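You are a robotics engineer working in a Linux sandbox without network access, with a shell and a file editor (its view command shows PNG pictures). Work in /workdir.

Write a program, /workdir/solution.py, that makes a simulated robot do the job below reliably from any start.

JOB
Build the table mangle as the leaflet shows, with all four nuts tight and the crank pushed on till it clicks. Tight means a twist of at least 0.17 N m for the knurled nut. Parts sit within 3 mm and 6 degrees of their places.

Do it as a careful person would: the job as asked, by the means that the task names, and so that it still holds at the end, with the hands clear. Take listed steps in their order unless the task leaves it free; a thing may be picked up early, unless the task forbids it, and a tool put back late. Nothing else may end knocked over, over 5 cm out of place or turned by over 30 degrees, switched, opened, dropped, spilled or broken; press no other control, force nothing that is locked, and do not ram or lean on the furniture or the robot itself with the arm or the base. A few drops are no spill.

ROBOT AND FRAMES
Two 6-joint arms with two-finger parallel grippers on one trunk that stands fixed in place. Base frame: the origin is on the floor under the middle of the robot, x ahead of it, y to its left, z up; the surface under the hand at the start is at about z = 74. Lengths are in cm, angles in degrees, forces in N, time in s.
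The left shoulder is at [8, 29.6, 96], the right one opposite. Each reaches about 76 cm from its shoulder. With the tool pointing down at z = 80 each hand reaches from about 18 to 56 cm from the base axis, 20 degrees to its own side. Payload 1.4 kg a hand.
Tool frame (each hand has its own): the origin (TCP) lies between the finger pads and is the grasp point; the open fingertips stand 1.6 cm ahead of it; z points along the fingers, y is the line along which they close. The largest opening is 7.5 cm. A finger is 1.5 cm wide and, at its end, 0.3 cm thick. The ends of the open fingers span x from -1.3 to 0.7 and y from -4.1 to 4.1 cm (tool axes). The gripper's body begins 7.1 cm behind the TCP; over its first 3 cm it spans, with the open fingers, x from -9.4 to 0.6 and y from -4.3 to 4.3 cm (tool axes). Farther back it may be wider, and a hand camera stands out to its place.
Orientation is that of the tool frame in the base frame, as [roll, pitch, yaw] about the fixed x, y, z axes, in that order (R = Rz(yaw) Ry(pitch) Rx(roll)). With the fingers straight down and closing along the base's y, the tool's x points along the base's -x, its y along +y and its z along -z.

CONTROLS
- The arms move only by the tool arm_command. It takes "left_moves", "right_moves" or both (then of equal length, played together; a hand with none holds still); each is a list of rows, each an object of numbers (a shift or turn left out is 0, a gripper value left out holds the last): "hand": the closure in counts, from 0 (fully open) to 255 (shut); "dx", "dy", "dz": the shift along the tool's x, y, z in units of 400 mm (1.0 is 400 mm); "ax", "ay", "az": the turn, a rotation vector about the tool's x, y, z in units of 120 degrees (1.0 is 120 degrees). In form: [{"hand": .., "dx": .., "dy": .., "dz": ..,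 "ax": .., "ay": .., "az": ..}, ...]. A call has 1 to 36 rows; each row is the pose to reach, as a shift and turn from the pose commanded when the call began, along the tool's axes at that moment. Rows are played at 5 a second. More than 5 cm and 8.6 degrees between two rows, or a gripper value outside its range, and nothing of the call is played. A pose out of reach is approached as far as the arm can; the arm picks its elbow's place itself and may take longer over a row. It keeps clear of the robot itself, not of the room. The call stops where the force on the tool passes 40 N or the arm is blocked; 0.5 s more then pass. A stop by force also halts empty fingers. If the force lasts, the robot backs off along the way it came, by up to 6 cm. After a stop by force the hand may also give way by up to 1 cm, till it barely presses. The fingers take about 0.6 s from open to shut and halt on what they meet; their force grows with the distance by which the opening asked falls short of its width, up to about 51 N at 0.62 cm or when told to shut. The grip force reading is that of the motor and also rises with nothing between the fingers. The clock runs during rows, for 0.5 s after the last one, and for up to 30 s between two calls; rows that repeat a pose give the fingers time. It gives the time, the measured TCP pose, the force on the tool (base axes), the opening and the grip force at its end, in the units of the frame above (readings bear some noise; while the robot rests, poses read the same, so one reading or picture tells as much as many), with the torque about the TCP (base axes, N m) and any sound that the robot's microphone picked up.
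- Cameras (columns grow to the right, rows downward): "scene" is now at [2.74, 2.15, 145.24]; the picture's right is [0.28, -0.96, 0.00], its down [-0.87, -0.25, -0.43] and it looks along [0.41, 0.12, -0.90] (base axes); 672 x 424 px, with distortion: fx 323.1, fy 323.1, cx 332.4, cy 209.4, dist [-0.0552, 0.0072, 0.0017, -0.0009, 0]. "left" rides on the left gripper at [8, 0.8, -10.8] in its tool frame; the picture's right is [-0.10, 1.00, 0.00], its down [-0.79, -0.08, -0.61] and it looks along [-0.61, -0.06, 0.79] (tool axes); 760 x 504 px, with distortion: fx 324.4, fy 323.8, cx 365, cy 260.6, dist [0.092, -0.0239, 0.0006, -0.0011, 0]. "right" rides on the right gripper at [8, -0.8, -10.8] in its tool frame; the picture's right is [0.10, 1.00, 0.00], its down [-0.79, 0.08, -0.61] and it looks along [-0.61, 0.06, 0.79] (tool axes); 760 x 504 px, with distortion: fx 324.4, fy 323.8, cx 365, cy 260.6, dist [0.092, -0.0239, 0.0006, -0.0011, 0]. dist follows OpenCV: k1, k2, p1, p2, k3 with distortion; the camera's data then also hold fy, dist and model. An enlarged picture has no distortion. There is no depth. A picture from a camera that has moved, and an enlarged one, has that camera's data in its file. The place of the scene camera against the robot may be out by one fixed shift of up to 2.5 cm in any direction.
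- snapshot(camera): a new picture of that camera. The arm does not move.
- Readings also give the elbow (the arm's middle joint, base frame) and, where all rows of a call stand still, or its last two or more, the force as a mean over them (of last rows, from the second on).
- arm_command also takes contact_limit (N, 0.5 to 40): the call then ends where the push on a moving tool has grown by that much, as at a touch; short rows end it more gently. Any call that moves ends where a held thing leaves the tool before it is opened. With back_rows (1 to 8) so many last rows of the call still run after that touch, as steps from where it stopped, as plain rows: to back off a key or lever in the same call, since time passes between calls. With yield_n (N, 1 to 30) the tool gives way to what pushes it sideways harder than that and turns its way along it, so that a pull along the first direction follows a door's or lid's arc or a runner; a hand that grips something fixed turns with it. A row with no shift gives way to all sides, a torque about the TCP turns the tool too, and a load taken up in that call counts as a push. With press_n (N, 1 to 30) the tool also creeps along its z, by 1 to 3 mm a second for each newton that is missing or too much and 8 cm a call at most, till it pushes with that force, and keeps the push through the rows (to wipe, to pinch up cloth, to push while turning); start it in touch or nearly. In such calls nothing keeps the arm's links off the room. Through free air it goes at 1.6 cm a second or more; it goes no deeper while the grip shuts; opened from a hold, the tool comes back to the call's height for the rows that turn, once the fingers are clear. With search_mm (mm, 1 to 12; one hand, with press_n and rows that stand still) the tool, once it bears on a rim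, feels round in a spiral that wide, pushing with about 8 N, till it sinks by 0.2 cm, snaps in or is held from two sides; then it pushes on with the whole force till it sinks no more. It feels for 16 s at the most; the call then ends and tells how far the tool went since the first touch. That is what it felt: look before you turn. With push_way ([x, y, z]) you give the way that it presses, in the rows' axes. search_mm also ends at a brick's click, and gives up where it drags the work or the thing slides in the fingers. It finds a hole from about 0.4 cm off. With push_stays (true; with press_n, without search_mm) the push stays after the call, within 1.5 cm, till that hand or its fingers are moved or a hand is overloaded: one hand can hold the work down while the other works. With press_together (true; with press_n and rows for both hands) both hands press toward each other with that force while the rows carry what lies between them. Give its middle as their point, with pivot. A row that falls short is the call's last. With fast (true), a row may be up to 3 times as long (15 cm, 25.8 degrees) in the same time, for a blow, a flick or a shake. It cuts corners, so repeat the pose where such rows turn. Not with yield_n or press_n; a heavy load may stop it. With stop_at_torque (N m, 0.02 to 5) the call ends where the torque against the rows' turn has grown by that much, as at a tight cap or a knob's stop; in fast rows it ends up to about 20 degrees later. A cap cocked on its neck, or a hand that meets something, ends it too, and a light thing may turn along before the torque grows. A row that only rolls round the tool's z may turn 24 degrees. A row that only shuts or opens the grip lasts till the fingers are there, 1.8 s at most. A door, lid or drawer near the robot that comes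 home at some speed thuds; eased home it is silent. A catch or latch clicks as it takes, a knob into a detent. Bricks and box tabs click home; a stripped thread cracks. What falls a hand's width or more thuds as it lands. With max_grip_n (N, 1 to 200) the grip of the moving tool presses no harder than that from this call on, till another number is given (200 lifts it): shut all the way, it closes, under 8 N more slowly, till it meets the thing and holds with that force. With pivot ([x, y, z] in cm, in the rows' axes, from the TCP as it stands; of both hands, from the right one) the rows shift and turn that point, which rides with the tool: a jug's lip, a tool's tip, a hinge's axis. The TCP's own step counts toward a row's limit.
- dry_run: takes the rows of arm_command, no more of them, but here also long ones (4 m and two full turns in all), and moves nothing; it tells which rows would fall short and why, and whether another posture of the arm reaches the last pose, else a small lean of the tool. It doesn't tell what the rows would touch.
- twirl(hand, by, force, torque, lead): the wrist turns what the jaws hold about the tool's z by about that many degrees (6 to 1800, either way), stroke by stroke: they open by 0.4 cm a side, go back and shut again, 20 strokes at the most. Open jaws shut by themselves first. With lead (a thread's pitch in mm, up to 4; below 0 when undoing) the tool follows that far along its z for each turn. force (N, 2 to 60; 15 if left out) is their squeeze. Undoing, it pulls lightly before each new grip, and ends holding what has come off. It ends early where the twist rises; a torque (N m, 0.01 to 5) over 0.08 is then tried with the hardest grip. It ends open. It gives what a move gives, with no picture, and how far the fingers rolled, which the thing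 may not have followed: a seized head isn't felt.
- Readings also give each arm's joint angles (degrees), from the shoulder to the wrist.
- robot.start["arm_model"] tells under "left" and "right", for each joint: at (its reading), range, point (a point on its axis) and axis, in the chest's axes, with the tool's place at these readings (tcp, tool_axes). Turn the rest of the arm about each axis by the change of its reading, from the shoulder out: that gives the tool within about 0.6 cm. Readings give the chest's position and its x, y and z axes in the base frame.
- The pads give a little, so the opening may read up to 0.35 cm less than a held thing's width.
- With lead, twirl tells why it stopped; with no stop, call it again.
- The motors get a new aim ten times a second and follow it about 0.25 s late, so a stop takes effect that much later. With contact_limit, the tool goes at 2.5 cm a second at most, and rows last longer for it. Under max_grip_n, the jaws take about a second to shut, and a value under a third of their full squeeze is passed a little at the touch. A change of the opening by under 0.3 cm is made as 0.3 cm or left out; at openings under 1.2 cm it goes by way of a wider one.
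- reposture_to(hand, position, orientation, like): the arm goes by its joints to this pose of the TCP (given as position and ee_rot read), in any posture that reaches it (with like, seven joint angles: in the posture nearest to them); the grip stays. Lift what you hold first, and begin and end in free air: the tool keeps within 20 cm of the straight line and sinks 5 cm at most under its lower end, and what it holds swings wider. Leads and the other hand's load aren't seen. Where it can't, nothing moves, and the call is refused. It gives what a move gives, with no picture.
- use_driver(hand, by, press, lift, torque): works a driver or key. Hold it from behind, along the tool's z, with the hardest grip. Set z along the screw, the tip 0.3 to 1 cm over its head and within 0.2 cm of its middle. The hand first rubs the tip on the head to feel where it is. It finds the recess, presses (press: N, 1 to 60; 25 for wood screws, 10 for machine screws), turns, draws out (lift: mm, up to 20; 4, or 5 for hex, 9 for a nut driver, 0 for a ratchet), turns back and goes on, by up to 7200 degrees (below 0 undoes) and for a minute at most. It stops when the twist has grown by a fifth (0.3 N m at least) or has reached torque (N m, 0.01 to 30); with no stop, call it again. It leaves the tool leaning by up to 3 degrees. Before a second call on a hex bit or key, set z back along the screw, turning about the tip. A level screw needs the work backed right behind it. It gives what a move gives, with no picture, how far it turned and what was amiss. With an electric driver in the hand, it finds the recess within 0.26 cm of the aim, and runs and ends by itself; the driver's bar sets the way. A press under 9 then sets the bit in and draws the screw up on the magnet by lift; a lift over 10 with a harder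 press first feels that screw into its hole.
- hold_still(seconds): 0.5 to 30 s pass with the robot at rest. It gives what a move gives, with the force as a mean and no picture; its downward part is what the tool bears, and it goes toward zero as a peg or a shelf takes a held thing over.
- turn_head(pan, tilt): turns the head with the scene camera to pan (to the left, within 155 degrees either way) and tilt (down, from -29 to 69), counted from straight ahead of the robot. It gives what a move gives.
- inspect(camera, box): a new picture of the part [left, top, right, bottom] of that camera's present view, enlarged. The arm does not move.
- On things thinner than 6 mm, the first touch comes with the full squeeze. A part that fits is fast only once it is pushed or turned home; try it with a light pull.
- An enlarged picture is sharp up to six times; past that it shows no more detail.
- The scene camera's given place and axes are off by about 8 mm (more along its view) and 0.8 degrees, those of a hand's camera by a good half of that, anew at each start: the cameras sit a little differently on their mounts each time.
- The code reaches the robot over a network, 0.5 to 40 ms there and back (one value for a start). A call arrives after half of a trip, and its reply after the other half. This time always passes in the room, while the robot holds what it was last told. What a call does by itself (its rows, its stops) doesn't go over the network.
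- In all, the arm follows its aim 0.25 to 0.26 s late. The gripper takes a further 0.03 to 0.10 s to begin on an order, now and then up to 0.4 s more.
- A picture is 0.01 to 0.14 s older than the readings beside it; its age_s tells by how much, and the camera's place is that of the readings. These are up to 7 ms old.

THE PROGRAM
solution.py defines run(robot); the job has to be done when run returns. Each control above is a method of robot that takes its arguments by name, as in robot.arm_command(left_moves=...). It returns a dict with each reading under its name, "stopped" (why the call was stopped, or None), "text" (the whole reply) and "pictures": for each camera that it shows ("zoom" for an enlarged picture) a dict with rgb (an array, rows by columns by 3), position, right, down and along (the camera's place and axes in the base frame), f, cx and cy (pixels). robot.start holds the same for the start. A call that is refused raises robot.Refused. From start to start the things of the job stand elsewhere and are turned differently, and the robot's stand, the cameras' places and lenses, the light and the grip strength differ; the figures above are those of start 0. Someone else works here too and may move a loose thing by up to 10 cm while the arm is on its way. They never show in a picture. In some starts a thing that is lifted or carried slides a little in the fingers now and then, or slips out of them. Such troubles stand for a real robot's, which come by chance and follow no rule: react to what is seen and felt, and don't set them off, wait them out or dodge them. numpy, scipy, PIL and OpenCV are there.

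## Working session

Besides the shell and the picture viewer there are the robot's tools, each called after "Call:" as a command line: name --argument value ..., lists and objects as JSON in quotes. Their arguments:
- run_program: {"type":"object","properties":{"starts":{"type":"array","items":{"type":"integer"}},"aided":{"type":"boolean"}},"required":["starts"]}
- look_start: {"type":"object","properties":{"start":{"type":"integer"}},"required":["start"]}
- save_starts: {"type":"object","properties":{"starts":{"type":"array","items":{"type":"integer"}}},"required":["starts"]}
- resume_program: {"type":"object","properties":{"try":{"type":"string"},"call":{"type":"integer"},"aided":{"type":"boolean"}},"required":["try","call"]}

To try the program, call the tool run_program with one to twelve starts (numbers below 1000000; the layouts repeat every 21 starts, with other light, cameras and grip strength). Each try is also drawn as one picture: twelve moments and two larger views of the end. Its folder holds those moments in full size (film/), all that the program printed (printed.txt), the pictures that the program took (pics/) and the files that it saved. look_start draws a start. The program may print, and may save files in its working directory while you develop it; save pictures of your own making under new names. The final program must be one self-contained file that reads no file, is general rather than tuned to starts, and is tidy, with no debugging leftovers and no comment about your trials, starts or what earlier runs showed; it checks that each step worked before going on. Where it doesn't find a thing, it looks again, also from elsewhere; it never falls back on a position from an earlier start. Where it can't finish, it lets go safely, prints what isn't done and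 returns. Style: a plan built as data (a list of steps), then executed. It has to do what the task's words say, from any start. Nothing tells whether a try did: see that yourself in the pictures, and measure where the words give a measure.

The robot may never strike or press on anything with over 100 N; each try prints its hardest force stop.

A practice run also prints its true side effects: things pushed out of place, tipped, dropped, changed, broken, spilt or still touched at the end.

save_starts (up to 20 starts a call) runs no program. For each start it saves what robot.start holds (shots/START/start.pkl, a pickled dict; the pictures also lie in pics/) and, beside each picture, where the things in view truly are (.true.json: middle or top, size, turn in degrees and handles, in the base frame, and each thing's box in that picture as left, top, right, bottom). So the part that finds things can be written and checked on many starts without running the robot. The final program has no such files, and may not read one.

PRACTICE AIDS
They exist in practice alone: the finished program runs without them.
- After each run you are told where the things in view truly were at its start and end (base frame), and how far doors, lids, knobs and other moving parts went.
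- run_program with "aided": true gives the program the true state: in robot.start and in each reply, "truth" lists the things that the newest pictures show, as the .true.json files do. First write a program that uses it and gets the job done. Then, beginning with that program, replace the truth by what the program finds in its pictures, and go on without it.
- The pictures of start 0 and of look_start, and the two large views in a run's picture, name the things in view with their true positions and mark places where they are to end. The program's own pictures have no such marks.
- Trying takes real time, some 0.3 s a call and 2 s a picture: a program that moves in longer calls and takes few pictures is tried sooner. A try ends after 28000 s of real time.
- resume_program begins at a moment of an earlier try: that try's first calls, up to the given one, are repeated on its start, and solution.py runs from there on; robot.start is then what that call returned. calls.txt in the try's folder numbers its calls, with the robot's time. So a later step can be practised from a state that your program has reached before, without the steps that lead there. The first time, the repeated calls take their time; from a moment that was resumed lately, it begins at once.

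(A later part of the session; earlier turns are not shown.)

```bash
cd /workdir; cat dev/arm.py
```

```text
from space import *
from functools import lru_cache, reduce
from scipy.optimize import least_squares

# ---------------------------------------------------------------- driving an arm

JOINT_PACE = np.array([1.5, 1.5, 1.5, 2.5, 3., 5.])
JOINT_SPREAD = np.array([12., 18, 20, 25, 20, 30])
JOINT_STIFFNESS = np.array([320., 320, 320, 15, 15, 10])
# The errors of the left arm: joint offsets, sag of four joints, shift and turn of the tool, shift and turn of the foot.
# The offsets of the wrist's three joints come with a move of the foot that keeps the fingertips near their readings.
ERROR_MEAN = np.array([0.05, 0.47, 0.13, 0, 0, 0, 0.38, 0.27, 0.69, -0.52, 0.04, 0, -0.11, -0.07, -0.11, 0, 0.23, 0.11, 0, 0, -0.72, -0.06])
ERROR_SPREAD = np.r_[[0.08] * 3, 2.4, 1.7, 2.1, [0.15] * 4, [0.06] * 3, 0.15, 0.15, 0.3, [0.06] * 6]
ERROR_COUPLING = np.c_[np.zeros((3, 16)), [(0.39, -0.01, -0.07, 0.01, -0.01, 0), (-0.02, -0.13, -0.02, -0.04, -0.03, -0.25),
                                           (0, 0.07, 0, 0, 0, -0.02)]]
ERROR_SIGNS = {side: np.r_[[1] * 10, [1, sign, 1, sign, 1, sign] * 2] for side, sign in SIDES.items()}


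class Trouble(Exception):
    """Something did not work out; the step may be tried again."""


class NoGrip(Trouble):
    """A thing lies where no hand can take it."""


class Astray(Trouble):
    """The frame does not stand where the map has it."""


def reading_pose(reply, side):
    R = Rotation.from_euler('xyz', reply[side + '_ee_rot'], degrees=True).as_matrix()
    return pose(R, reply[side + '_position'])


HAND_EXTRAS = Shape([box(-10, -7.3, -1.5, 1.5, -11.5, -8.6), box(-4.4, 8, -0.9, 0.9, -12.6, -11.2),
                     box(-1.15, 1.15, -2.1, 2.1, -1.15, 1.15).moved(shift(8.8, 0, -11.8) @ turn_y(-37.7)),
                     cone(2, (-4.4, 0), 2.8, 2.8, -14, -8.6, n=12)])


@lru_cache(None)
def _hand(tenths):
    solids = fingers(tenths / 10)
    whole = Shape(solids, spacing=0.12)
    sharp = (whole.points[:, 2] > -5) & (whole.points[:, [0, 2]].max(1) > -3)
    rest = np.vstack([skin(solids[-1:] + HAND_EXTRAS.solids, 1.4), HAND_EXTRAS.solids[2].corners])
    return Shape(solids, layout=tuple(a[sharp] for a in whole.layout), doubt=0.04), finger_skin(tenths / 10), rest


def hand(opening):
    """The hand's shape, and points on its fingers and on the rest of it."""
    return _hand(int(round(opening * 10)))


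class Arm:
    """One arm with its camera. Poses are true ones: the readings corrected by the arm's fitted errors."""

    def __init__(self, robot, side):
        self.robot, self.side, self.reply = robot, side, robot.start
        self.commanded = self.measured = reading_pose(self.reply, side)
        self.camera = robot.start['pictures'][side]
        self.given_mount = self.mount = inv(self.measured) @ View(self.camera).T
        self.errors, self.sag = ERROR_MEAN * ERROR_SIGNS[side], np.zeros(6)
        self.held = self.grip = self.width = self.in_hand = self.destination = self.other = self.tint = None
        self.rng, self.shunned, self.clicked = np.random.default_rng(0), [], False

    def __getitem__(self, name):
        return self.reply[f'{self.side}_{name}']

    @property
    def q(self):
        return solve_joints(self.side, self.measured)[0]

    @property
    def T(self):
        return self.pose(self.q)

    @property
    def aim(self):
        """Where the tool has been told to be."""
        return self.pose(solve_joints(self.side, self.commanded)[0])

    @property
    def opening(self):
        return min(FULL_OPENING, max(0., self['width']))

    def slack(self, q, errors):
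        """How far the joints truly stand from their readings."""
        fore, wrist = np.radians(q[..., 1] + q[..., 2]), np.radians(q[..., 1:4].sum(-1))
        hand_out, swing = np.sin(wrist) * np.sin(np.radians(q[..., 4])), np.cos(wrist) * np.cos(np.radians(q[..., 4]))
        none = 0 * fore
        loads = np.stack([none, np.sin(np.radians(q[..., 1])), np.sin(fore), hand_out, swing, none], -1)
        return errors[:6] + loads * np.r_[0, errors[6:10], 0]

    def ends(self, errors):
        """How the whole arm is moved at its foot, and the tool at its end."""
        tool_move, foot_move = (twist(np.r_[e[:3], np.radians(e[3:])]) for e in (errors[10:16], errors[16:]))
        return shift(*foot(self.side)) @ foot_move @ shift(*-foot(self.side)), tool_move

    def pose(self, q, errors=None):
        e = self.errors if errors is None else errors
        foot_move, tool_move = self.ends(e)
        return foot_move @ chain(self.side, q + self.slack(q, e))[0] @ tool_move

    def joints(self, T):
        """The readings that put the tool at these poses, and the room left to the limits."""
        e, (foot_move, tool_move) = self.errors, self.ends(self.errors)
        true, room = solve_joints(self.side, inv(foot_move) @ T @ inv(tool_move))
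        q = true - self.slack(true - self.slack(true, e), e)
        bend = np.radians(q[..., 2]) - math.atan2(6, 24.5)
        stretch = np.where(true[..., 2] > 13.8, np.degrees(bend) / 2.5, room)
        return q, np.minimum(np.minimum(q - RANGES[:, 0], RANGES[:, 1] - q).min(-1), stretch)

    def free(self, q, relief, opening, margin=0., load=None, shy=True):
        """Whether the arm, with a load given by points in the tool's frame, is clear at these joint angles."""
        T, balls = self.pose(q), chain(self.side, q)[1]
        _, finger_points, body_points = hand(opening)
        ok = (relief.clear(apply(T, finger_points), 0.1 + margin) & relief.clear(balls, 4.2 + min(margin, 1.)) &
              relief.clear(apply(T, body_points), 0.35 + margin + min(margin, 0.25), 0.3 + margin) &
              (np.minimum(q - RANGES[:, 0], RANGES[:, 1] - q).min(-1) > 1.5))
        if load is not None:
            ok &= relief.clear(apply(T, load), max(0.2, margin), margin)
        if shy:
            mine = np.concatenate([balls, apply(T, HAND_BALLS)], -2)
            ok &= np.linalg.norm(mine[..., None, :] - self.other.balls(), axis=-1).min((-1, -2)) > 11 + margin
        return ok

    def shuns(self, T):
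        """How often the arm has failed near each of some poses."""
        return sum(np.linalg.norm((T - U)[..., :3, :] * (7, 7, 7, 1), axis=(-1, -2)) < 4 for U in self.shunned)

    def balls(self):
        T, balls = chain(self.side, self.q)
        return np.vstack([balls, apply(T, HAND_BALLS)])

    def bulk(self, spare):
        """The arm and its hand as things that may be in a camera's way."""
        T, balls = chain(self.side, self.q)
        joints = [foot(self.side), balls[0], balls[5], balls[1], balls[2], apply(T, (-4.4, 0, -12))]
        links = [tube(a - 2 * unit(b - a), b + 2 * unit(b - a), 3.2) for a, b in [*zip(joints, joints[1:]), (balls[2], balls[4])]]
        return [(Shape(links), np.eye(4), spare), (hand(self.opening)[0], self.T, 0.15), (HAND_EXTRAS, self.T, 0.15)]

    def take_reply(self, reply):
        for arm in (self, self.other):
            arm.reply, arm.measured = reply, reading_pose(reply, arm.side)
            arm.clicked |= 'snap' in reply['text'] or 'click' in reply['text']
        return reply

    def play(self, commands, closure=None, **options):
        """Plays commanded poses as rows. Returns why the arm stopped, or None."""
        while len(commands):
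            steps = untwist(inv(self.commanded) @ commands[:36])
            steps = np.c_[steps[:, :3] / 40, np.degrees(steps[:, 3:]) / 120]
            n = int(np.argmax(np.r_[np.maximum(np.abs(steps[:, :3]).max(1), np.linalg.norm(steps[:, 3:], axis=1)), 2] > 1))
            rows = [dict(zip(('dx', 'dy', 'dz', 'ax', 'ay', 'az'), map(float, step))) for step in steps[:n]]
            if closure is not None:
                rows[0]['hand'] = closure
            reply = self.take_reply(self.robot.arm_command(**{self.side + '_moves': rows}, **options))
            if 'out of reach' in reply['text']:
                self.shunned.append(self.pose(solve_joints(self.side, commands[-1])[0]))
            if reply['stopped'] or 'out of reach' in reply['text']:
                self.commanded = self.measured
                return reply['stopped'] or 'it would meet the robot itself'
            self.commanded, commands = commands[n - 1], commands[n:]
        return None

    def rest(self):
        """Waits till the arm has stopped swaying."""
        for count in range(6):
            before = self.measured
            self.take_reply(self.robot.hold_still(seconds=0.5))
            trace('rest', count, gap(before, self.measured)) if gap(before, self.measured)[0] > 0.08 else 0  #DEV
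            if gap(before, self.measured)[0] < 0.08:
                break

    def settle(self):
        """After a move through free air, a command that the arm did not follow has been cut short by the robot."""
        self.rest()
        distance, angle = gap(self.commanded, self.measured)
        if (distance > 0.5 or angle > 2) and (self.held is None or self.held.kind.small):
            self.commanded = self.measured
        self.sag = np.zeros(6)
        self.learn_sag()

    def glide(self, goals, step=1.5, **options):
        """Straight lines through some poses. Returns why the arm stopped, or None."""
        stops = [self.aim] + list(np.reshape(goals, (-1, 4, 4)))
        q, room = self.joints(np.concatenate([between(a, b, step, 3 * step if step < 2 else 8) for a, b in zip(stops, stops[1:])]))
        if room.min() < 0:
            raise Trouble('a straight move leaves the reach of the arm')
        return self.play(chain(self.side, q)[0], **options)

    def move(self, goals, step=1.5, **options):
        stopped = self.glide(goals, step, **options)
        if stopped:
            raise Trouble(f'the {self.side} arm was stopped: {stopped}')

    def withdraw(self, T, step=1.):
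        """Moves straight toward a pose, as far as the arm reaches."""
        way = between(self.aim, T, 0.5)
        count = np.argmin(np.r_[self.joints(way)[1] > 0.5, False])
        if count:
            self.move(way[count - 1], step)

    def sweep_through(self, poses, closure=None, **options):
        """Works the fingers where the tool stands, then plays poses as rows. Returns why the arm stopped, or None."""
        return self.play(np.array([self.commanded, *chain(self.side, self.joints(np.array(poses))[0])[0]]), closure, **options)

    def reach(self, T, step=1.):
        """A short straight move through free air that allows for the arm's sag."""
        self.move([T @ inv(twist(self.sag))] * 2, step)
        self.rest()
        self.check_arrival()
        self.learn_sag()

    def check_arrival(self):
        """Raises Trouble if the robot has held the tool back from a pose in free air."""
        if gap(self.commanded, self.measured)[0] > (0.7 if self.held is None or self.held.kind.small else 2.5):
            self.shunned.append(self.aim)
            self.commanded = self.measured
            raise Trouble(f'the {self.side} arm does not get where it is sent')

    def feel(self, T, step=0.5, limit=16.):
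        """A slow straight move that ends at a touch. Returns whether it went all the way."""
        return not self.glide([T @ inv(twist(self.sag))] * 2, step, contact_limit=limit)

    def strain(self, T, force):
        """How far the joints give, in degrees, when the tool pushes with some force at a pose."""
        q = self.joints(T)[0][..., None, :]
        levers = (chain(self.side, q + np.eye(6) / 2)[0] - chain(self.side, q - np.eye(6) / 2)[0])[..., :3, 3]
        return np.degrees(np.degrees(levers @ force) / 100 / JOINT_STIFFNESS)

    def push(self, T, *forces):
        """Holds the tool at a pose while it pushes with one force after another. Returns why it stopped, or None."""
        q = self.joints(T)[0]
        stops = [solve_joints(self.side, self.commanded)[0]] + [q + self.strain(T, force) for force in forces]
        rows = np.vstack([line_of(a, b, (0.3, 0.3, 0.3, 2, 2, 2))[1:] for a, b in zip(stops, stops[1:])] + [stops[-1]] * 2)
        return self.play(chain(self.side, rows)[0])

    def learn_sag(self):
        excess = untwist(inv(self.aim) @ self.T) - self.sag
        size = np.linalg.norm(excess[:3]) + 15 * np.linalg.norm(excess[3:])
        self.sag = self.sag + excess * size ** 2 / (size ** 2 + 0.3 ** 2)

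    def travel(self, T, relief, opening=None):
        """Goes to a pose round everything on the table."""
        load = None if self.held is None else apply(self.in_hand, self.held.kind.skin)
        if not self.free(solve_joints(self.side, self.commanded)[0], relief, self.opening, 0., load, shy=False):
            self.back_off(relief)
        goal, room = self.joints(T)
        start = solve_joints(self.side, self.commanded)[0]
        closing = [] if opening is None else np.arange(opening, self.opening - 0.5)
        if len(closing) and all(self.free(start, relief, width, 0.6, shy=False) for width in closing):
            self.open(opening)
        width = self.opening if opening is None else max(opening, self.opening)
        ends = np.array([start, goal])
        for margin in (2., 1.2, 0.6, 0.3, 0.):
            if room > 0 and self.free(ends, relief, width, margin, load)[int(not margin):].all():
                route = find_route(start, goal, lambda q: self.free(q, relief, width, margin, load),
                                   JOINT_PACE, JOINT_SPREAD, self.rng, 150)
                if route:
                    break
        else:
            raise Trouble(f'no free way for the {self.side} arm')
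        step, commands = 3.5 if self.held is None else 2.2, []
        for a, b in zip(route, route[1:]):
            fine = chain(self.side, line_of(a, b, 1.))[0]
            steps = np.array([gap(p, q) for p, q in zip(fine, fine[1:])]) / (step, 7.)
            n = max(1, math.ceil(steps.max() * len(steps)))
            commands += list(chain(self.side, np.linspace(a, b, n + 1)[list(range(1, n + 1)) + [n]])[0])
        stopped = self.play(np.array(commands), None if opening is None else closure_for(opening))
        if stopped:
            raise Trouble(f'the {self.side} arm was stopped: {stopped}')
        self.settle()

    def back_off(self, relief):
        """Draws the tool out of whatever it is close to, by the shortest straight way that ends in free air."""
        load = None if self.held is None else apply(self.in_hand, self.held.kind.skin)
        self.commanded, T = self.measured, self.T
        ways = unit([(0, 0, 1), (0, 0, 1) - T[:3, 2], -T[:3, 2], (0, 0, 1) + unit(foot(self.side) - T[:3, 3])])
        goals = np.array([shift(*way * length) @ T for length in np.arange(0, 14) for way in ways])
        q, room = self.joints(goals)
        ok = (room > 0) & self.free(q, relief, self.opening, 0.6, load, shy=False)
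        if ok.any() and not ok[0]:
            self.move(goals[np.argmax(ok / (1 + self.shuns(goals)))], 1.)

    def open(self, opening):
        self.play(np.array([self.commanded] * 2), closure_for(opening))

    def close(self):
        self.play(np.array([self.commanded] * 4), 255, max_grip_n=200)

    def look(self, points=None, spare=1., area=None):
        """An enlarged picture that shows some points or an area of the camera's picture, or else all of it."""
        if points is not None:
            area = picture_box(self.camera, apply(inv(self.T @ self.mount), points), spare)
        area = area or [0, 0, *self.camera['rgb'].shape[1::-1]]
        picture = self.robot.inspect(camera=self.side, box=area)['pictures']['zoom']
        view = View(picture)
        self.measured = view.T @ inv(self.given_mount)
        view.q, view.tool = self.q, self.T
        view.T, view.cover = view.tool @ self.mount, [(hand(self.opening)[0], view.tool, 0.12), (ROBOT_BODY, np.eye(4), 0.2)]
        return view

    def find_mount(self):
        """Fits the camera's place on the hand to the outlines of the fingers."""
        sights = []
        for opening in (2.5, FULL_OPENING):
            self.open(opening)
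            view = self.look(area=[130, 150, 600, 462])
            view.T = self.given_mount
            sights.append((view, hand(self.opening)[0]))
        hold = stiffness((0.25, 0.25, 0.5), 0.3, self.given_mount)
        slack = hold / 30
        view, shape = sights[-1]
        starts = [shift(*self.given_mount[:3, :3] @ (a, b, 0)) for a in (-0.4, 0, 0.4) for b in (-0.4, 0, 0.4)]
        fits = [fit_pose([view], shape, T, (0.6, 0.4, 0.2), (np.eye(4), hold))[0] for T in starts]
        T = max(fits, key=lambda T: edge_score([view], shape, T, 0.04))
        for reach in (0.2, 0.1, 0.06):
            outlines = [(view, shape, *in_sight(view, shape, T, most=900)) for view, shape in sights]
            traces = [Trace(view, shape, T, reach, (index[rim], rim[rim])) for view, shape, index, rim in outlines]
            for _ in range(4):
                information, pull = slack, slack @ untwist(inv(T))
                for H, g in (t.equations(T, 0.3) for t in traces):
                    information, pull = information + H, pull + g
                T = T @ twist(np.linalg.solve(information, pull))
        self.mount = inv(T) @ self.given_mount


HAND_BALLS = np.array([[0., 0, -1], [-6, 0, -6], [-1, 0, -6], [6.5, 0, -11], [-4.4, 0, -12]])


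def closure_for(opening):
    return int(round(255 * (1 - min(opening, FULL_OPENING) / FULL_OPENING)))


def picture_box(camera, Y, spare):
    """The part of a camera's picture that shows points given in its frame, with some centimetres to spare."""
    Y = Y[Y[:, 2] > 1] if (Y[:, 2] > 1).any() else np.array([[0., 0, 1]])
    size = np.array(camera['rgb'].shape[1::-1], float)
    xy = (Y[:, :2] / Y[:, 2:]).clip(-1.3, 1.3)
    r2 = (xy ** 2).sum(1, keepdims=True)
    uv = xy * (1 + r2 * (camera['dist'][0] + r2 * camera['dist'][1])) * camera['f'] + (camera['cx'], camera['cy'])
    border = spare * camera['f'] / Y[:, 2:]
    lo, hi = (uv - border).min(0).clip(0, size), (uv + border).max(0).clip(0, size)
    half = size / 2 * np.clip(((hi - lo) / size).max(), 1 / 6, 1)
    middle = ((lo + hi) / 2).clip(half, size - half)
    return [int(v) for v in np.round(np.r_[middle - half, middle + half])]


def fit_errors(arms, sightings):
    """Fits the arms' errors to sightings, and returns the shift and turn of the map that goes with them.

    A sighting is (arm, joint angles, pose of the tool on the map, root of its information)."""
    n = len(ERROR_SPREAD)
    groups = [(k, arm, *map(np.array, list(zip(*own))[1:]))
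              for k, arm in enumerate(arms) for own in [[s for s in sightings if s[0] is arm]] if own]

    def correction(x):
        return shift(40 + x[-3], x[-2]) @ turn_z(x[-1]) @ shift(-40)

    def misfits(x):
        errors = x[:2 * n].reshape(2, n) * [ERROR_SIGNS[arm.side] for arm in arms] - ERROR_MEAN
        out = [((errors - errors[:, 3:6] @ ERROR_COUPLING) / ERROR_SPREAD).ravel(), x[2 * n:] / (3, 3, 1)]
        for k, arm, q, seen, roots in groups:
            e = (roots @ untwist(inv(correction(x) @ seen) @ arm.pose(q, x[k * n:k * n + n]))[..., None])[..., 0]
            out.append((e / (1 + (e ** 2).mean(1, keepdims=True) / 4) ** 0.35).ravel())
        return np.concatenate(out)

    x = least_squares(misfits, np.r_[arms[0].errors, arms[1].errors, 0, 0, 0], x_scale='jac', max_nfev=40).x
    arms[0].errors, arms[1].errors = x[:n], x[n:2 * n]
    return correction(x)
```

```bash
cd /workdir; W=200 ./L 054_start79 680 742 ' (sided|room|rest|side|rock|stroke|lower|ERR|align|drag|small) ' | head -70; sed -n 700,742p runs/054_start79/calls.txt | cut -c1-200
```

```text
c687 missing spring #212
c692 missing spring #213
c697 missing spring #214
c701 missing spring #215
c709 missing spring #216
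c714 missing spring #217
c717 missing spring #218
c720 small
c720 missing spring #219
c726 missing #220
c726 nudge spring 1.68 left [13.52 -3.62 0] [-3.43 1.73 .90] [-.06 -.30 -.95] False
c728 REPLY arm_command {} t: 1239.5 | left hand out of reach, approached as far as the arm can: row 7 (row 7: the arm would meet the robot's body; short by 1.1 cm and 6.0 degrees)
c728 TROUBLE the left arm was stopped: it would meet the robot itself
c728 nudge spring 3.27 left [13.52 -3.62 0] [-2.71 1.70 1.44] [-.21 -.32 -.92] False
c729 REPLY arm_command {} t: 1245.4 | left hand out of reach, approached as far as the arm can: row 1 (row 1: the arm would meet the robot's body; short by .8 cm and 6.0 degrees)
c729 TROUBLE the left arm was stopped: it would meet the robot itself
c729 nudge spring 1.74 left [13.52 -3.62 0] [-2.65 1.22 .93] [-.46 -.01 -.89] False
c730 REPLY arm_command {} t: 1251.2 | left hand out of reach, approached as far as the arm can: row 1 (row 1: the arm would meet the robot's body; short by .9 cm and 7.0 degrees)
c730 TROUBLE the left arm was stopped: it would meet the robot itself
c730 nudge spring 3.03 left [13.52 -3.62 0] [-2.04 1.47 1.34] [.27 -.27 -.92] False
c731 REPLY arm_command {} t: 1256.5 | left hand out of reach, approached as far as the arm can: row 1 (row 1: the arm would meet the robot's body; short by 1.0 cm and 6.0 degrees)
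c731 TROUBLE the left arm was stopped: it would meet the robot itself
c731 nudge spring 2.59 left [13.52 -3.62 0] [-1.61 1.10 1.41] [-.42 -.14 -.90] False
c732 REPLY arm_command {} t: 1261.7 | left hand out of reach, approached as far as the arm can: row 1 (row 1: the arm would meet the robot's body; short by 1.2 cm and 7.0 degrees)
c732 TROUBLE the left arm was stopped: it would meet the robot itself
c732 nudge spring 2.82 left [13.52 -3.62 0] [-2.30 1.40 1.61] [.19 -.49 -.85] False
c733 REPLY arm_command {} t: 1268.7 | left hand out of reach, approached as far as the arm can: row 1 (row 1: the arm would meet the robot's body; short by 1.1 cm and 7.0 degrees)
c733 TROUBLE the left arm was stopped: it would meet the robot itself
c733 nudge spring 3.44 left [13.52 -3.62 0] [-2.46 1.84 1.25] [.15 -.43 -.89] False
c734 REPLY arm_command {} t: 1276.0 | left hand out of reach, approached as far as the arm can: row 1 (row 1: the arm would meet the robot's body; short by 1.7 cm and 5.0 degrees)
c734 TROUBLE the left arm was stopped: it would meet the robot itself
c734 nudge spring 3.59 left [13.52 -3.62 0] [-2.20 1.50 1.24] [.30 -.48 -.82] False
c735 REPLY arm_command {} t: 1282.5 | left hand out of reach, approached as far as the arm can: row 1 (row 1: the arm would meet the robot's body; short by .8 cm and 6.0 degrees)
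c735 TROUBLE the left arm was stopped: it would meet the robot itself
c735 nudge spring 3.33 left [14.00 0 0] [.45 .89 1.84] [.05 -.05 -1.00] True
c736 REPLY arm_command {} t: 1287.7 | left hand out of reach, approached as far as the arm can: row 1 (row 1: the arm would meet the robot's body; short by .5 cm and 6.0 degrees)
c736 TROUBLE the left arm was stopped: it would meet the robot itself
c736 nudge spring 5.24 left [13.52 -3.62 0] [-3.57 1.41 .77] [.12 -.51 -.85] False
c737 REPLY arm_command {} t: 1294.7 | left hand out of reach, approached as far as the arm can: row 1 (row 1: the arm would meet the robot's body; short by 1.2 cm and 7.0 degrees)
c737 TROUBLE the left arm was stopped: it would meet the robot itself
c737 nudge spring 3.38 left [13.52 -3.62 0] [-1.31 1.32 1.50] [-.22 -.23 -.95] False
c738 REPLY arm_command {} t: 1301.8 | left hand out of reach, approached as far as the arm can: row 1 (row 1: the arm would meet the robot's body; short by 2.1 cm and 7.0 degrees)
c738 TROUBLE the left arm was stopped: it would meet the robot itself
c738 nudge spring 6.17 left [7.73 -2.07 0] [-.65 1.06 1.75] [-.02 -.17 -.99] True
c739 REPLY arm_command {} t: 1308.9 | left hand out of reach, approached as far as the arm can: row 1 (row 1: the arm would meet the robot's body; short by 1.7 cm and 6.0 degrees)
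c739 TROUBLE the left arm was stopped: it would meet the robot itself
c739 FAILED 10 the left arm was stopped: it would meet the robot itself
c740 STATE 10 t=1310 real=1777 cpu=439 MB=754
c740 STEP 11 fit top rail
c740 legs top rail 1 4.51 left leans -30.28 -30.11 [25.69 19.86 75.99] [43.11 19.69 93.26]
700 1208.3 s inspect
701 1208.6 s inspect
702 1212.4 s arm_command
703 1213.4 s hold_still
704 1213.4 s inspect
705 1214.0 s inspect
706 1214.5 s inspect
707 1214.9 s inspect
708 1215.1 s inspect
709 1215.3 s inspect
710 1218.0 s arm_command
711 1219.0 s hold_still
712 1219.0 s inspect
713 1219.3 s inspect
714 1219.6 s inspect
715 1222.4 s arm_command
716 1223.4 s hold_still
717 1223.4 s inspect
718 1225.5 s arm_command
719 1226.5 s hold_still
720 1226.6 s inspect
721 1229.3 s arm_command
722 1230.3 s hold_still
723 1230.4 s inspect
724 1230.7 s inspect
725 1230.8 s inspect
726 1231.0 s inspect
727 1237.5 s arm_command
728 1239.5 s arm_command
729 1245.4 s arm_command
730 1251.2 s arm_command
731 1256.5 s arm_command
732 1261.7 s arm_command
733 1268.7 s arm_command
734 1276.0 s arm_command
735 1282.5 s arm_command
736 1287.7 s arm_command
737 1294.7 s arm_command
738 1301.8 s arm_command
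739 1308.9 s arm_command
740 1310.1 s hold_still
741 1313.9 s arm_command
742 1314.9 s hold_still
```

```bash
cd /workdir; cat dev/job.py
```

```text
from move import *
from contextlib import suppress

# ---------------------------------------------------------------- the plan

class Step:
    """Something to do with a part: its place in the frame, the way that it comes from, and how far out along it it enters.

    A part is let go at one of its release lengths, with the fingers opened by spare, in any of its free turns.
    It goes in straight, unless it has a path: motions, each with a level force."""

    def __init__(self, action, kind, place, entry, way=UP, releases=(0.,), spare=1., path=(), turns=(np.eye(4),),
                 leeway=(0.6, 0.5, 5.)):
        self.action, self.kind, self.place, self.entry, self.way = action, kind, place, entry, np.array(way, float)
        self.releases, self.spare, self.path, self.turns, self.leeway = releases, spare, path, turns, leeway

    def home(self, place):
        """The part's right place, in the turn that is nearest to some pose."""
        if len(self.turns) > 1:
            return self.place @ turn_x(heading(place[1:3, 1]))
        return self.kind.nearest(self.place, place)

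    def seats(self, place):
        """The poses in which a part may have come to sit: anywhere on its way in, beside its pin, or canted if it is large."""
        home, shape = self.home(place), self.kind.shape
        lengths = np.arange(-THREAD * (self.kind is NUT), self.entry + 0.5, 0.3)
        seats = [shift(*self.way * length) @ home @ turn for length in lengths for turn in self.turns]
        if self.kind in PINNED:
            seats += [shift(x, y) @ seats[0] for x, y in np.vstack([circle(1.1, n=12), circle(1.6, n=16)])]
        if not self.kind.small and len(self.turns) == 1:
            seats += [raised(home, length / 2) @ turn(sign * math.degrees(length / 2 / half)) for length in lengths[1:] for sign in (1, -1)
                      for turn, half in ((turn_y, shape.hi[0]), (turn_x, shape.hi[1])) if length < 0.4 * half]
        if self.path:
            seats += [shift(x, y) @ seat for seat in seats if 0.25 < seat[2, 3] - home[2, 3] < 0.65
                      for x, y in np.vstack([circle(0.5, n=8), circle(1., n=8)])]
        return seats

    def misfit(self, place):
        """How far a pose stands out along the way in, lies beside it, and is tilted."""
        home = self.home(place)
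        shifts = apply(place, self.kind.shape.corners) - apply(home, self.kind.shape.corners)
        return (shifts @ self.way).max(), np.linalg.norm(np.cross(shifts.mean(0), self.way)), gap(place, home)[1]


ENDS = (CHEEK, -CHEEK)
STUDS = [(x, y) for x in ENDS for y in (STUD, -STUD)]
DRIVE_AXIS, TOP_AXIS, NUT_SEAT, THREAD = 8.2, 13.15, 20.12, 0.6
CRANK_PLACE, HUB_END, HANDLE, HANDLE_RADIUS = shift(15.1, 0, DRIVE_AXIS), (2.92, 0, 0), (6.5, 0, -5.7), 1.45
SHAFT_TIP, HUB_TIP, FLOAT = 14.4, 18.25, 0.18
# The pan goes between its ribs with one corner first, is pushed against the end rib, then against the side rib, and laid flat.
PAN_CORNER = shift(10, -2.75, BASE_TOP)
ROCKING = [(PAN_CORNER @ shift(x, y, z) @ turn_y(pitch) @ turn_x(roll) @ inv(PAN_CORNER), force) for x, y, z, pitch, roll, *force in
           [(-0.55, 0.65, 0.85, 4, 10.5, 0, 0), (-0.55, 0.65, -0.15, 4, 10.5, 0, 0), (0, 0.65, -0.2, 3.5, 10.5, 3.5, 0),
            (0, 0.65, 0.22, 3, 10.5, 3.5, 0), (0, 0.65, 0.05, 0, 10.5, 3.5, 0), (0, 0, -0.05, 0, 10, 2.5, -4), (0, 0, 0.27, 0, 9, 2.5, -4),
            (0, 0, 0.12, 0, 0, 2.5, -4), (0, 0, -0.2, 0, 0, 1, -2), (0, 0, -0.2, 0, 0, 0, 0)]]
PLAN = [Step('set_up', FRAME, np.eye(4), 0.),
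        Step('fit', PAN, shift(z=BASE_TOP), 0.56, path=ROCKING, leeway=(0.26, 0.3, 3.5)),
        *[Step('fit', WOOD, shift(x, 0, SLOT_FLOOR), 10.65, releases=(7., 7.7, 8.4, 9.1)) for x in ENDS],
        Step('fit', DRIVE_ROLLER, shift(z=DRIVE_AXIS), 8.85),
        Step('fit', TOP_ROLLER, shift(z=TOP_AXIS), 3.9),
        Step('turn', FRAME, np.eye(4), 0.),
        *[Step('fit', BRASS, shift(x, 0, 13.5), 2.75, releases=(0.8, 1.4)) for x in ENDS],
        *[Step('fit', SPRING, shift(x, 0, 16.5), 1.2, spare=0.8, leeway=(0.7, 0.6, 10.)) for x in ENDS],
        Step('fit', RAIL, shift(z=SPACER_TOP), 2.1),
        *[step for x, y in STUDS for step in (Step('fit', NUT, shift(x, y, NUT_SEAT + THREAD), 0.7, releases=(0.1,), leeway=(0.55, 0.3, 8.)),
                                              Step('tighten', NUT, shift(x, y, NUT_SEAT), THREAD, spare=1.1))],
        *[Step('fit', BOARD, shift(0, y, BRACKET_TOP), 1.5, releases=(0., 0.7), spare=0.7, leeway=(0.45, 0.5, 5.))
          for y in (BOARD_PEG, -BOARD_PEG)],
        Step('fit', CRANK, CRANK_PLACE, 2.1, way=(1, 0, 0), releases=(0.5,), turns=ABOUT_X, leeway=(1.7, 0.5, 8.)),
        Step('click', CRANK, CRANK_PLACE, 2.1, way=(1, 0, 0), turns=ABOUT_X),
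        Step('centre', DRIVE_ROLLER, shift(z=DRIVE_AXIS), 0.),
        Step('hang', CRANK, CRANK_PLACE, 0.)]
PRESSED, PINNED = (WOOD, BRASS, DRIVE_ROLLER, TOP_ROLLER, RAIL, BOARD), (SPRING, NUT)
HOVER, BRINK, PECK, WIGGLE, POKE_RUN_UP, UNFIT = 1.2, 0.35, 0.14, 1.2, 4., 30.
PECKS = [[(0, 0)], [(0, 0), (-1, 0), (1, 0), (-2, 0), (2, 0)], [(0, -1), (0, 1), (-3, 0), (3, 0)], [(-1, -1), (1, 1), (-1, 1), (1, -1)],
         [(-4, 0), (4, 0), (0, -2), (0, 2)]]
PITCH, LEAST_STROKE, LONGEST_STROKE = 0.1, 60., 112.5
RUNNING_GRIP, SEATING_TWIST, TIGHT_TWIST, LEAST_TWIST = 25., 0.18, 0.36, 0.28


def step_for(kind):
    """The first step that deals with a part of some kind."""
    return next(step for step in PLAN if step.kind is kind)


# ---------------------------------------------------------------- fitting the parts

class Fitter(Mover):
    """Fits parts into the frame."""

    def gauge(self, arm, first):
        """Measures the frame and the held part in the same pictures."""
        thing = arm.held
        thing.T = arm.T @ arm.in_hand
        views = [self.pictured(arm, thing, 2.5)] + ([arm.look()] if thing.kind.small else [])
        if not any(self.see_held(arm, views, slide) for slide in (0.12, 0.5, 1.2)[first:]):
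            raise Trouble(f'the {thing.kind.name} is not to be made out in the fingers')
        side = self.side_view(thing)
        if self.see_frame(views, 0.4 if first else 0.12, side, arm) < 0.25:
            raise Astray('the frame is not where it was')
        if first and side and not thing.kind.small:
            slid = slid_lengthwise(views + side, thing.shape, thing.T, self.cover(thing)) if thing.kind in LONG else 0.
            arm.in_hand = arm.in_hand @ shift(slid)
            if abs(slid) > 2:
                raise Trouble(f'the {thing.kind.name} lies badly in the fingers')
            self.see_held(arm, views + side, 0.4)
            self.see_frame(views, 0.12, side, arm)

    def on_way(self, arm, step, place, length):
        """The pose of the tool with its part some length out from its place."""
        return self.frame.T @ shift(*step.way * length) @ place @ inv(arm.in_hand)

    def length_out(self, arm, step, place):
        return step.way @ (inv(self.frame.T) @ arm.T @ arm.in_hand - place)[:3, 3]

    def approach(self, arm, step, place):
        """Carries the held part to where its way in begins, far enough out for the errors of the map."""
        lengths = step.entry + HOVER + np.arange(0, 6.1, 0.75)
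        q, room = arm.joints(np.array([self.on_way(arm, step, place, length) for length in lengths]))
        relief, load = self.relief(), apply(arm.in_hand, step.kind.skin)
        clear = np.mean([arm.free(q, relief, arm.opening, margin, load, shy=False) for margin in (0., 0.3, 0.6, 1.2)], 0)
        self.go(arm, self.on_way(arm, step, place, lengths[np.argmax(np.minimum(1, clear + lengths / 100) * (room > 4))]))

    def align(self, arm, step, place, release):
        """Brings the held part to the brink of its way in, till the pictures ask for no more change."""
        length, first = max(step.entry + HOVER, self.length_out(arm, step, place)), None
        for _ in range(6):
            before = self.on_way(arm, step, place, length)
            if first:
                self.set_frame(first[0])
                arm.in_hand = first[1]
            self.gauge(arm, not first)
            distance, angle = gap(before @ arm.in_hand, self.on_way(arm, step, place, length) @ arm.in_hand)
            change = distance + math.radians(angle) * step.kind.shape.radius
            trace('align', step.kind.name, length, change, untwist(inv(self.frame.T @ place) @ arm.held.T) * UNITS, 'sag', arm.sag * UNITS)  #DEV
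            if not first:
                self.check_room(arm, step, place, release)
            elif change < 0.15:
                break
            if change > 0.6:
                arm.reach(self.on_way(arm, step, place, length), 0.5)
            if not first and length < step.entry + HOVER + 1.6:
                first = self.frame.T, arm.in_hand
            length = step.entry + (BRINK if first else HOVER)
            arm.reach(self.on_way(arm, step, place, length), 0.3 if first else 0.8)

    def lower(self, arm, step, place, release):
        """Takes the held part along its way to where it is let go. Returns whether it got there."""
        if step.path:
            for motion, force in step.path:
                if arm.push(self.frame.T @ motion @ place @ inv(twist(arm.sag) @ arm.in_hand), self.frame.T[:3, :2] @ force):
                    return False
                trace('rock', untwist(inv(self.frame.T @ step.place) @ arm.T @ arm.in_hand @ inv(place) @ step.place) * UNITS, np.array(arm['wrist_force']) @ self.frame.T[:3, :3])  #DEV
            trace('rocked', untwist(inv(self.frame.T @ place) @ arm.T @ arm.in_hand) * UNITS, np.array(arm['wrist_force']))  #DEV
            return self.length_out(arm, step, place) < 0.6
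        length, end = step.entry + BRINK, release - 0.12
        while length > end:
            length = max(end, length - (0.9 if length > step.entry - 1 or length < 2 else 2.))
            arm.feel(self.on_way(arm, step, place, length), 0.2 if length > step.entry - 1 else 0.4, 22.)
            trace('lower', length, untwist(inv(self.frame.T @ place) @ arm.T @ arm.in_hand) * UNITS, np.array(arm['wrist_force']))  #DEV
            if self.length_out(arm, step, place) > length + 0.25 and not self.is_in(arm, step, place, release):
                return False
        return True

    def is_in(self, arm, step, place, release):
        """Whether the held part is at the end of its way, as far as the arm's readings tell."""
        return self.length_out(arm, step, place) < release + min(0.5, (step.entry - release) / 2)

    def check_room(self, arm, step, place, release):
        """Raises Trouble if the hand would meet the frame on the way in, as the part lies in the fingers."""
        motions = [shift(*step.way * length) for length in np.arange(release, step.entry + 1, 0.7)] + [motion for motion, _ in step.path]
        room = min(FRAME.shape.distance(apply(motion @ place @ inv(arm.in_hand), hand(arm.opening)[2])).min() for motion in motions)
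        trace('room', room)  #DEV
        if room < 0:
            raise Trouble(f'the {step.kind.name} lies badly in the fingers')

    def insert(self, arm, step, place, release):
        """Puts the held part in; where it catches, draws it back and tries a little to one side."""
        self.approach(arm, step, place)
        for pecks in PECKS:
            self.check_grip(arm)
            self.align(arm, step, place, release)
            sideways = unit(np.cross(step.way, (arm.held.centre - (arm.T @ arm.mount)[:3, 3]) @ self.frame.T[:3, :3]))
            for a, b in [(0, 0)] if step.path else pecks:
                aim = shift(*PECK * (a * np.cross(sideways, step.way) + b * sideways)) @ place
                if a or b:
                    arm.reach(self.on_way(arm, step, aim, step.entry + BRINK), 0.3)
                if self.lower(arm, step, aim, release):
                    with suppress(Trouble):
                        self.gauge(arm, False)
                    trace('in?', untwist(inv(self.frame.T @ place) @ arm.T @ arm.in_hand) * UNITS)  #DEV
                    if self.is_in(arm, step, place, release):
                        return
                arm.reach(self.on_way(arm, step, aim, step.entry + HOVER), 0.6)
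        raise Trouble(f'the {step.kind.name} does not go in')

    def try_pin(self, arm, step):
        """Makes sure that a held nut or spring sits round its pin: it does not follow the hand to either side."""
        aim, start, gone = arm.aim, arm.T, 0.
        for side in (1, -1):
            arm.move([aim @ shift(y=side * WIGGLE)] * 2, 0.6)
            gone = max(gone, abs((inv(start) @ arm.T)[1, 3]))
            trace('wiggle', step.kind.name, untwist(inv(start) @ arm.T) * UNITS, np.array(arm['wrist_force']))  #DEV
        arm.move([aim] * 2, 0.6)
        if gone > 0.7 * WIGGLE:
            raise Trouble(f'the {step.kind.name} has missed its pin')

    def try_stud(self, arm, step, place):
        """Makes sure that a held nut bears on the thread of its stud."""
        arm.glide([raised(arm.aim, -0.65)] * 2, 0.2, contact_limit=16.)
        trace('stud', self.length_out(arm, step, place), np.array(arm['wrist_force']))  #DEV
        if self.length_out(arm, step, place) < -0.45:
            raise Trouble('the nut has missed its stud')
        arm.move(arm.T @ inv(twist(arm.sag)))

    def see_fitted(self, arm, thing, step):
        """Measures where a part has come to sit. Returns the score of the fit and the pose in the frame's coordinates."""
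        views, corners = [arm.look()], thing.shape.corners
        if thing.kind.small:
            views.append(self.pictured(arm, thing, 2.))
        if thing.kind is PAN:
            views += [arm.look(apply(thing.T, corners[corners[:, 0] * end > 0]), 2.5) for end in (1, -1)]
        side = self.side_view(thing)
        if self.see_frame(views, 0.3, side, arm, thing) < 0.25:
            raise Astray('the frame is not where it was')
        starts, turning = list(self.frame.T @ step.seats(thing.place)), len(step.turns) > 1
        hold = stiffness(0.2, (10. if turning else 2., 2., 2.))
        score, T, _ = best_fit(views + side, thing.shape, starts, hold, 0.3 if turning else 0.1, self.cover(thing), 6, 0.04)
        if score < 0.4 and not thing.kind.small and not turning:
            starts = [self.frame.T @ shift(x, y, z) @ step.home(thing.place) @ turn_z(yaw) @ turn_x(roll) for x in (-0.7, 0, 0.7)
                      for y in np.arange(-3, 3.1, 0.6) for z in (0.4, step.entry) for yaw in (-5, 0, 5) for roll in (-7, 0, 7)]
            score, T, _ = best_fit(views + side, thing.shape, starts, stiffness(0.6, 5.), 0.3, self.cover(thing), 8, 0.04)
        if thing.kind is PAN:
            hold = stiffness((0.1, 0.1, 0.03), (0.2, 0.1, 0.6))
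            flat = best_fit(views + side, thing.shape, [self.frame.T @ step.home(thing.place)], hold, 0.07, self.cover(thing), fine=0.04)
            trace('pan', score, flat[0], untwist(inv(self.frame.T @ step.home(inv(self.frame.T) @ T)) @ T) * UNITS)  #DEV
            score, T = flat[:2] if flat[0] > score - 0.04 else (score, T)
< truncated lines 238-308 >
...    """Pokes at the assembly till a measure, which gives the spot, the way and the distance to go, is within some leeway."""
        extra, last = 0., None
        for _ in range(5):
            spot, way, distance = measure()
            if distance < leeway:
                return
            extra, last = extra + 0.15 if last is not None and last @ way > 0 else 0., way
            self.poke(spot, way, most, distance + extra)
        raise Trouble('a part does not stay where it is pushed')

    def crank_cost(self):
        """How hard it will be to fit the crank, press it home and let it hang, as the frame stands."""
        step = step_for(CRANK)
        relief = Relief([(t.shape, t.T) for t in self.of_kind(*FIXTURES)] +
                        [(s.kind.shape, self.frame.T @ s.place) for s in PLAN[:PLAN.index(step)]])
        costs = [UNFIT, self.poke_for(apply(CRANK_PLACE, HUB_END), -step.way, relief)[0],
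                 min(10, self.poke_for((-SHAFT_TIP, 0, DRIVE_AXIS), step.way, relief)[0] / 2)]
        from_below = sum(UNFIT * ((t.T @ CRANK.grips)[:, 2, 2] > 0) for t in self.of_kind(CRANK))
        with suppress(NoGrip):
            costs[0] = (cheapest(list(self.stations(step, relief)), from_below)[0].costs + from_below).min()
        clear = self.relief(*self.of_kind(*PARTS)).clear(apply(self.frame.T @ CRANK_PLACE @ np.array(ABOUT_X), CRANK.skin), 0.5, 0)
        trace('crank end', level(self.frame.T), np.array(costs), clear.mean())  #DEV
        return min(UNFIT, sum(costs) + 3 * (not clear.all()) + UNFIT * (not clear[0]))

    def set_up(self, step):
        """Puts the frame within reach, and lets its x point to the end at which the crank is better fitted."""
        self.place_frame()
        rollers, poses, costs = self.find(DRIVE_ROLLER), self.frame.T @ HALF_TURN, []
        for T in poses:
            self.set_frame(T)
            cost = UNFIT
            with suppress(NoGrip):
                cost = self.legs_for(rollers, list(self.stations(step_for(DRIVE_ROLLER), self.relief(*self.of_kind(*PARTS[1:])))))[3]
            costs.append(min(cost, UNFIT) + self.crank_cost())
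            trace('roller end', cost, costs[-1])  #DEV
        self.set_frame(poses[np.argmin(costs)])

    def turn(self, step):
        """Moves the frame again if the crank is out of reach; with the rollers off their cradle there is more room."""
        if self.crank_cost() >= UNFIT:
            self.place_frame()

    def click(self, step):
        """Presses the crank home."""
        crank = self.fitted_before(step)
        if not self.left.clicked:
            self.poke(apply(crank.place, HUB_END), -step.way, 30.)
        self.verify(None, crank, PLAN[PLAN.index(step) - 1])
        if not self.left.clicked:
            raise Trouble('the crank does not click')

    def crank_swing(self):
        """Where, which way and how far the crank's handle has to be pushed to hang straight down."""
        step = step_for(CRANK)
        crank = self.fitted(step)
        score, place = self.see_fitted(self.look_at(crank), crank, step)
        if score < 0.35:
            raise Trouble('the crank is not to be made out')
        self.assign(crank, place)
        angle = heading(place[1:3, 1])
        way = turn_x(angle - np.clip(angle, -30, 30) / 2)[:3, 1] * -np.sign(angle)
        trace('swing', angle)  #DEV
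        return apply(place, HANDLE) - HANDLE_RADIUS * way, way, math.radians(min(30, abs(angle))) * -HANDLE[2]

    def hang(self, step):
        """Turns the crank till it hangs straight down."""
        self.adjust(self.crank_swing, 0.4, 12.)

    def end_float(self):
        """Where, which way and how far the roller that has slid most along its axis has to be pushed back."""
        steps, floats = [step_for(DRIVE_ROLLER), step_for(TOP_ROLLER)], []
        tips = np.vstack([apply(self.frame.T @ step.place, ring(circle(0.6), 0, -SHAFT_TIP - 0.3)[::3]) for step in steps])
        arm = self.visit(tips, 16, 24) or self.left
        views = [arm.look(tips, 3.), arm.look()]
        if self.see_frame(views, 0.4, self.side_view(), arm) < 0.25:
            raise Astray('the frame is not where it was')
        for step in steps:
            starts = [self.frame.T @ shift(x) @ step.place for x in np.arange(-0.45, 0.46, 0.15)]
            score, T, _ = best_fit(views[:1], SHAFT_END, starts, stiffness((0.3, 0.05, 0.05), 0.1), 0.06, self.cover(self.fitted(step)), 4, 0.035)
            trace('float', score, (inv(self.frame.T) @ T)[:3, 3], view=views[0], items=[(SHAFT_END, T)])  #DEV
            if score < 0.35:
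                raise Trouble(f'the end of the {step.kind.name} is not to be made out')
            floats.append((inv(self.frame.T) @ T)[0, 3])
        k = int(abs(floats[0]) < FLOAT)
        tip = -SHAFT_TIP if floats[k] < 0 else (HUB_TIP, SHAFT_TIP)[k]
        return apply(steps[k].place, (tip + floats[k], 0, 0)), np.array([-np.sign(floats[k]), 0, 0]), abs(floats[k])

    def centre(self, step):
        """Pushes the rollers back to the middle, from where the push on the crank has slid them."""
        self.adjust(self.end_float, FLOAT, 20.)

    def stations(self, step, relief):
        """The poses at which the part of a step may be let go, each with its release length."""
        stations, F = {}, self.frame.T
        for k, release in enumerate(step.releases):
            motions = [shift(*step.way * length) for length in np.linspace(0, step.entry + HOVER - release, 4)]
            motions += [raised(motion, 0.8) for motion, _ in step.path]
            if step.action == 'tighten':
                motions += [shift(z=length) @ step.place @ turn_z(-angle) @ inv(step.place)
                            for length in (0, step.entry) for angle in np.linspace(0, LEAST_STROKE, 3)]
            for turn in step.turns:
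                T = F @ shift(*step.way * release) @ step.place @ turn
                waiting = apply(F @ shift(*step.way * (step.entry + HOVER + 0.5)) @ step.place @ turn, step.kind.skin)
                cost = k + UNFIT * (step.kind is CRANK and not relief.clear(waiting, 0.6))
                stations[Station(step.kind, T, self.arms, relief, F @ motions @ inv(F), step.spare, cost)] = release
        return stations

    def find(self, kind, place=None):
        """The loose things of some kind; what is missing is looked for first.

        If none is on the table, the next try looks whether one has dropped into some place of the frame."""
        self.take_stock([kind])
        loose = [t for t in self.of_kind(kind) if t.place is None]
        if not loose:
            self.seen[:], self.ghosts = False, []
            if place is not None and self.last_place is not None:
                self.things.append(Thing(kind, None))
                self.assign(self.things[-1], place)
            raise Trouble(f'no {kind.name} is to be seen')
        return [t for t in loose if self.in_frame(t)] or loose

    def fit(self, step):
        """Fetches a part, puts it in its place, lets go and checks how it sits."""
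        arm, thing = None, self.fitted(step)
        if thing is None:
            things = self.find(step.kind, step.place)
            stations = self.stations(step, self.relief(*things))
            arm, station, T = self.fetch(things, list(stations))
            thing, place = arm.held, shift(*-step.way * stations[station]) @ inv(self.frame.T) @ T
            self.left.clicked = self.right.clicked = False
            self.insert(arm, step, place, stations[station])
            if step.kind in PINNED:
                self.try_pin(arm, step)
            if step.kind is NUT:
                self.try_stud(arm, step, place)
            arm.open(arm.width + step.spare)
            arm.held = None
            self.assign(thing, place)
            arm.withdraw(raised(arm.aim, 3))
        self.verify(arm, thing, step)

    def fitted(self, step):
        """The part that has been put in the place of a step, or None."""
        placed = [t for t in self.of_kind(step.kind) if t.place is not None]
        return next((t for t in placed if np.linalg.norm((t.place - step.place)[:2, 3]) < 2.5), None)

    def fitted_before(self, step):
        """The part that the step before has fitted; that step is done again if the part has come loose."""
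        if self.fitted(step) is None:
            self.fit(PLAN[PLAN.index(step) - 1])
        return self.fitted(step)

    def stroke_angles(self, arm, step, place, relief):
        """The angles about its stud through which a nut can be turned in one stroke."""
        angles = np.arange(-LONGEST_STROKE, LONGEST_STROKE + 1, 7.5)
        q, room = arm.joints(np.array([[self.on_way(arm, step, place @ turn_z(-a), length) for a in angles] for length in (0, step.entry)]))
        ok = ((room > 4) & arm.free(q, relief, arm.width + step.spare, shy=False)).all(0)
        ok |= (angles >= 0) & (angles <= LEAST_STROKE)
        stretch = np.cumsum(~ok)
        angles = angles[ok & (stretch == stretch[len(angles) // 2])]
        return angles[np.abs(angles - np.median(angles) - 1) <= LONGEST_STROKE / 2 + 3.7]

    def see_nut(self, arm, nut, step, length, careful=False):
        """Measures how far a nut on its stud stands over its seat."""
        views = [self.pictured(arm, nut, 3.5)]
        side = self.side_view(nut) if careful else []
        self.see_frame(views + [arm.look()] if careful else views, 0.3 if careful else 0.1, side, arm)
        views += side
        starts = [self.frame.T @ shift(z=length + dz) @ step.place for dz in np.arange(-0.6, 0.61, 0.2)]
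        score, T, _ = best_fit(views, nut.shape, starts, stiffness((0.005, 0.005, 0.3), 0.2), 0.07, self.cover(nut), 3, 0.035)
        length = (inv(self.frame.T @ step.place) @ T)[2, 3]
        trace('nut', score, length, view=views[0], items=[(nut.shape, T)])  #DEV
        if score < 0.4:
            arm.withdraw(raised(arm.aim, 3))
            self.verify(None, nut, PLAN[PLAN.index(step) - 1])
            raise Trouble('the nut is not to be made out on its stud')
        self.assign(nut, shift(z=max(length, 0)) @ step.place)
        return length

    def try_twist(self, arm, poses):
        """Turns a nut by small steps with the hardest grip till it resists as a tight one. Returns the greatest twist."""
        arm.close()
        twists = []
        for T in between(poses[0], poses[4], 1., 2.5):
            arm.move([T] * 2)
            twists.append(arm['torque'][2])
            if twists[-1] > TIGHT_TWIST or len(twists) > 3 and max(twists) < SEATING_TWIST:
                break
        trace('twists', np.array(twists))  #DEV
        return np.mean(sorted(twists)[-2:])

    def tighten(self, step):
        """Runs a nut down its stud stroke by stroke, and turns it tight."""
        nut = self.fitted_before(step)
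        relief = self.relief(nut)
        station, k, turn, g = cheapest(list(self.stations(step, relief)))
        arm, place = self.arms[k], step.place @ NUT.turns[turn]
        arm.in_hand, arm.width = inv(NUT.grips[g]), NUT.widths[g]
        angles, opening = self.stroke_angles(arm, step, place, relief), arm.width + step.spare
        self.go(arm, self.on_way(arm, step, place, step.entry + HOVER + 0.6), opening)
        length = self.see_nut(arm, nut, step, (nut.place - step.place)[2, 3], True)
        arm.reach(self.on_way(arm, step, place, length))
        arm.sweep_through([self.on_way(arm, step, place @ turn_z(-a), length) for a in angles[angles <= 0][::-1]])
        seated, advance = False, PITCH * np.ptp(angles) / 360
        for count in range(int(2 * THREAD / advance)):
            if count % 5 == 0 or seated:
                length = self.see_nut(arm, nut, step, length)
            poses = [self.on_way(arm, step, place @ turn_z(-a), max(0, length) - 0.04) for a in angles]
            if gap(arm.aim, poses[0])[0] > 0.08:
                arm.move(poses[0])
            if (seated or length < -0.12) and self.try_twist(arm, poses) > LEAST_TWIST and length < 0.22:
                arm.move(arm.T)
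                arm.open(opening)
                arm.withdraw(raised(arm.aim, 3))
                return
            now = int(np.argmin([gap(T, arm.aim)[1] for T in poses]))
            seated = arm.sweep_through(poses[now:], 255, max_grip_n=RUNNING_GRIP, stop_at_torque=SEATING_TWIST)
            trace('stroke', length, untwist(inv(poses[-1]) @ arm.T) * UNITS, np.array(arm['wrist_force']), arm['torque'][2], arm['width'])  #DEV
            now = int(np.argmin([gap(T, arm.aim)[1] for T in poses]))
            arm.sweep_through(poses[now::-1], closure_for(opening))
            length -= advance
        raise Trouble('the nut does not come tight')

    def recover(self, trouble):
        """Gets the hands clear and empty after a trouble."""
        for arm in self.arms:
            if arm.held:
                with suppress(Trouble):
                    self.check_grip(arm)
            arm.back_off(self.relief())
            if arm.held:
                arm.shunned.append(arm.destination)
                self.put_down(arm)
        if isinstance(trouble, Astray):
            self.refind_frame()
            self.follow_frame(self.look_at(self.frame), 1.5)

    def persist(self, action, *arguments, tries=24):
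        """Does something, and begins it again after each trouble."""
        last = None
        for _ in range(tries):
            try:
                if last:
                    self.recover(last)
                return action(*arguments)
            except Exception as trouble:
                trace('TROUBLE', trouble if isinstance(trouble, Trouble) else traceback.format_exc())  #DEV
                print(f'Trouble in {action.__name__}: {trouble}.')
                last = trouble
        raise Trouble(last)

    def prepare(self):
        """Maps the table, and learns the errors of the arms and their cameras."""
        self.persist(self.map_table, tries=3)
        for arm, count in zip(self.arms, (9, 7)):
            arm.find_mount()
            self.persist(self.calibrate, arm, count, tries=3)
            self.persist(self.park, arm)
        self.persist(self.survey)
        self.persist(self.sweep, PARTS)

    def clear_hands(self):
        """Lets go of everything safely, and takes the hands away from the work."""
        with suppress(Trouble):
            self.persist(self.recover, None, tries=3)
        for arm in self.arms:
            with suppress(Trouble):
                self.persist(self.park, arm, 60, tries=3)


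def run(robot):
    fitter, steps = Fitter(robot), list(PLAN)
    try:
        fitter.prepare()
        while steps:
            fitter.persist(getattr(fitter, steps[0].action), steps[0])
            steps.pop(0)
    except Trouble as trouble:
        print(f'Gave up: {trouble}. Not done: ' + ', '.join(f'{step.action} ({step.kind.name})' for step in steps) + '.')
    else:
        print('The mangle is built.')
    fitter.clear_hands()
```

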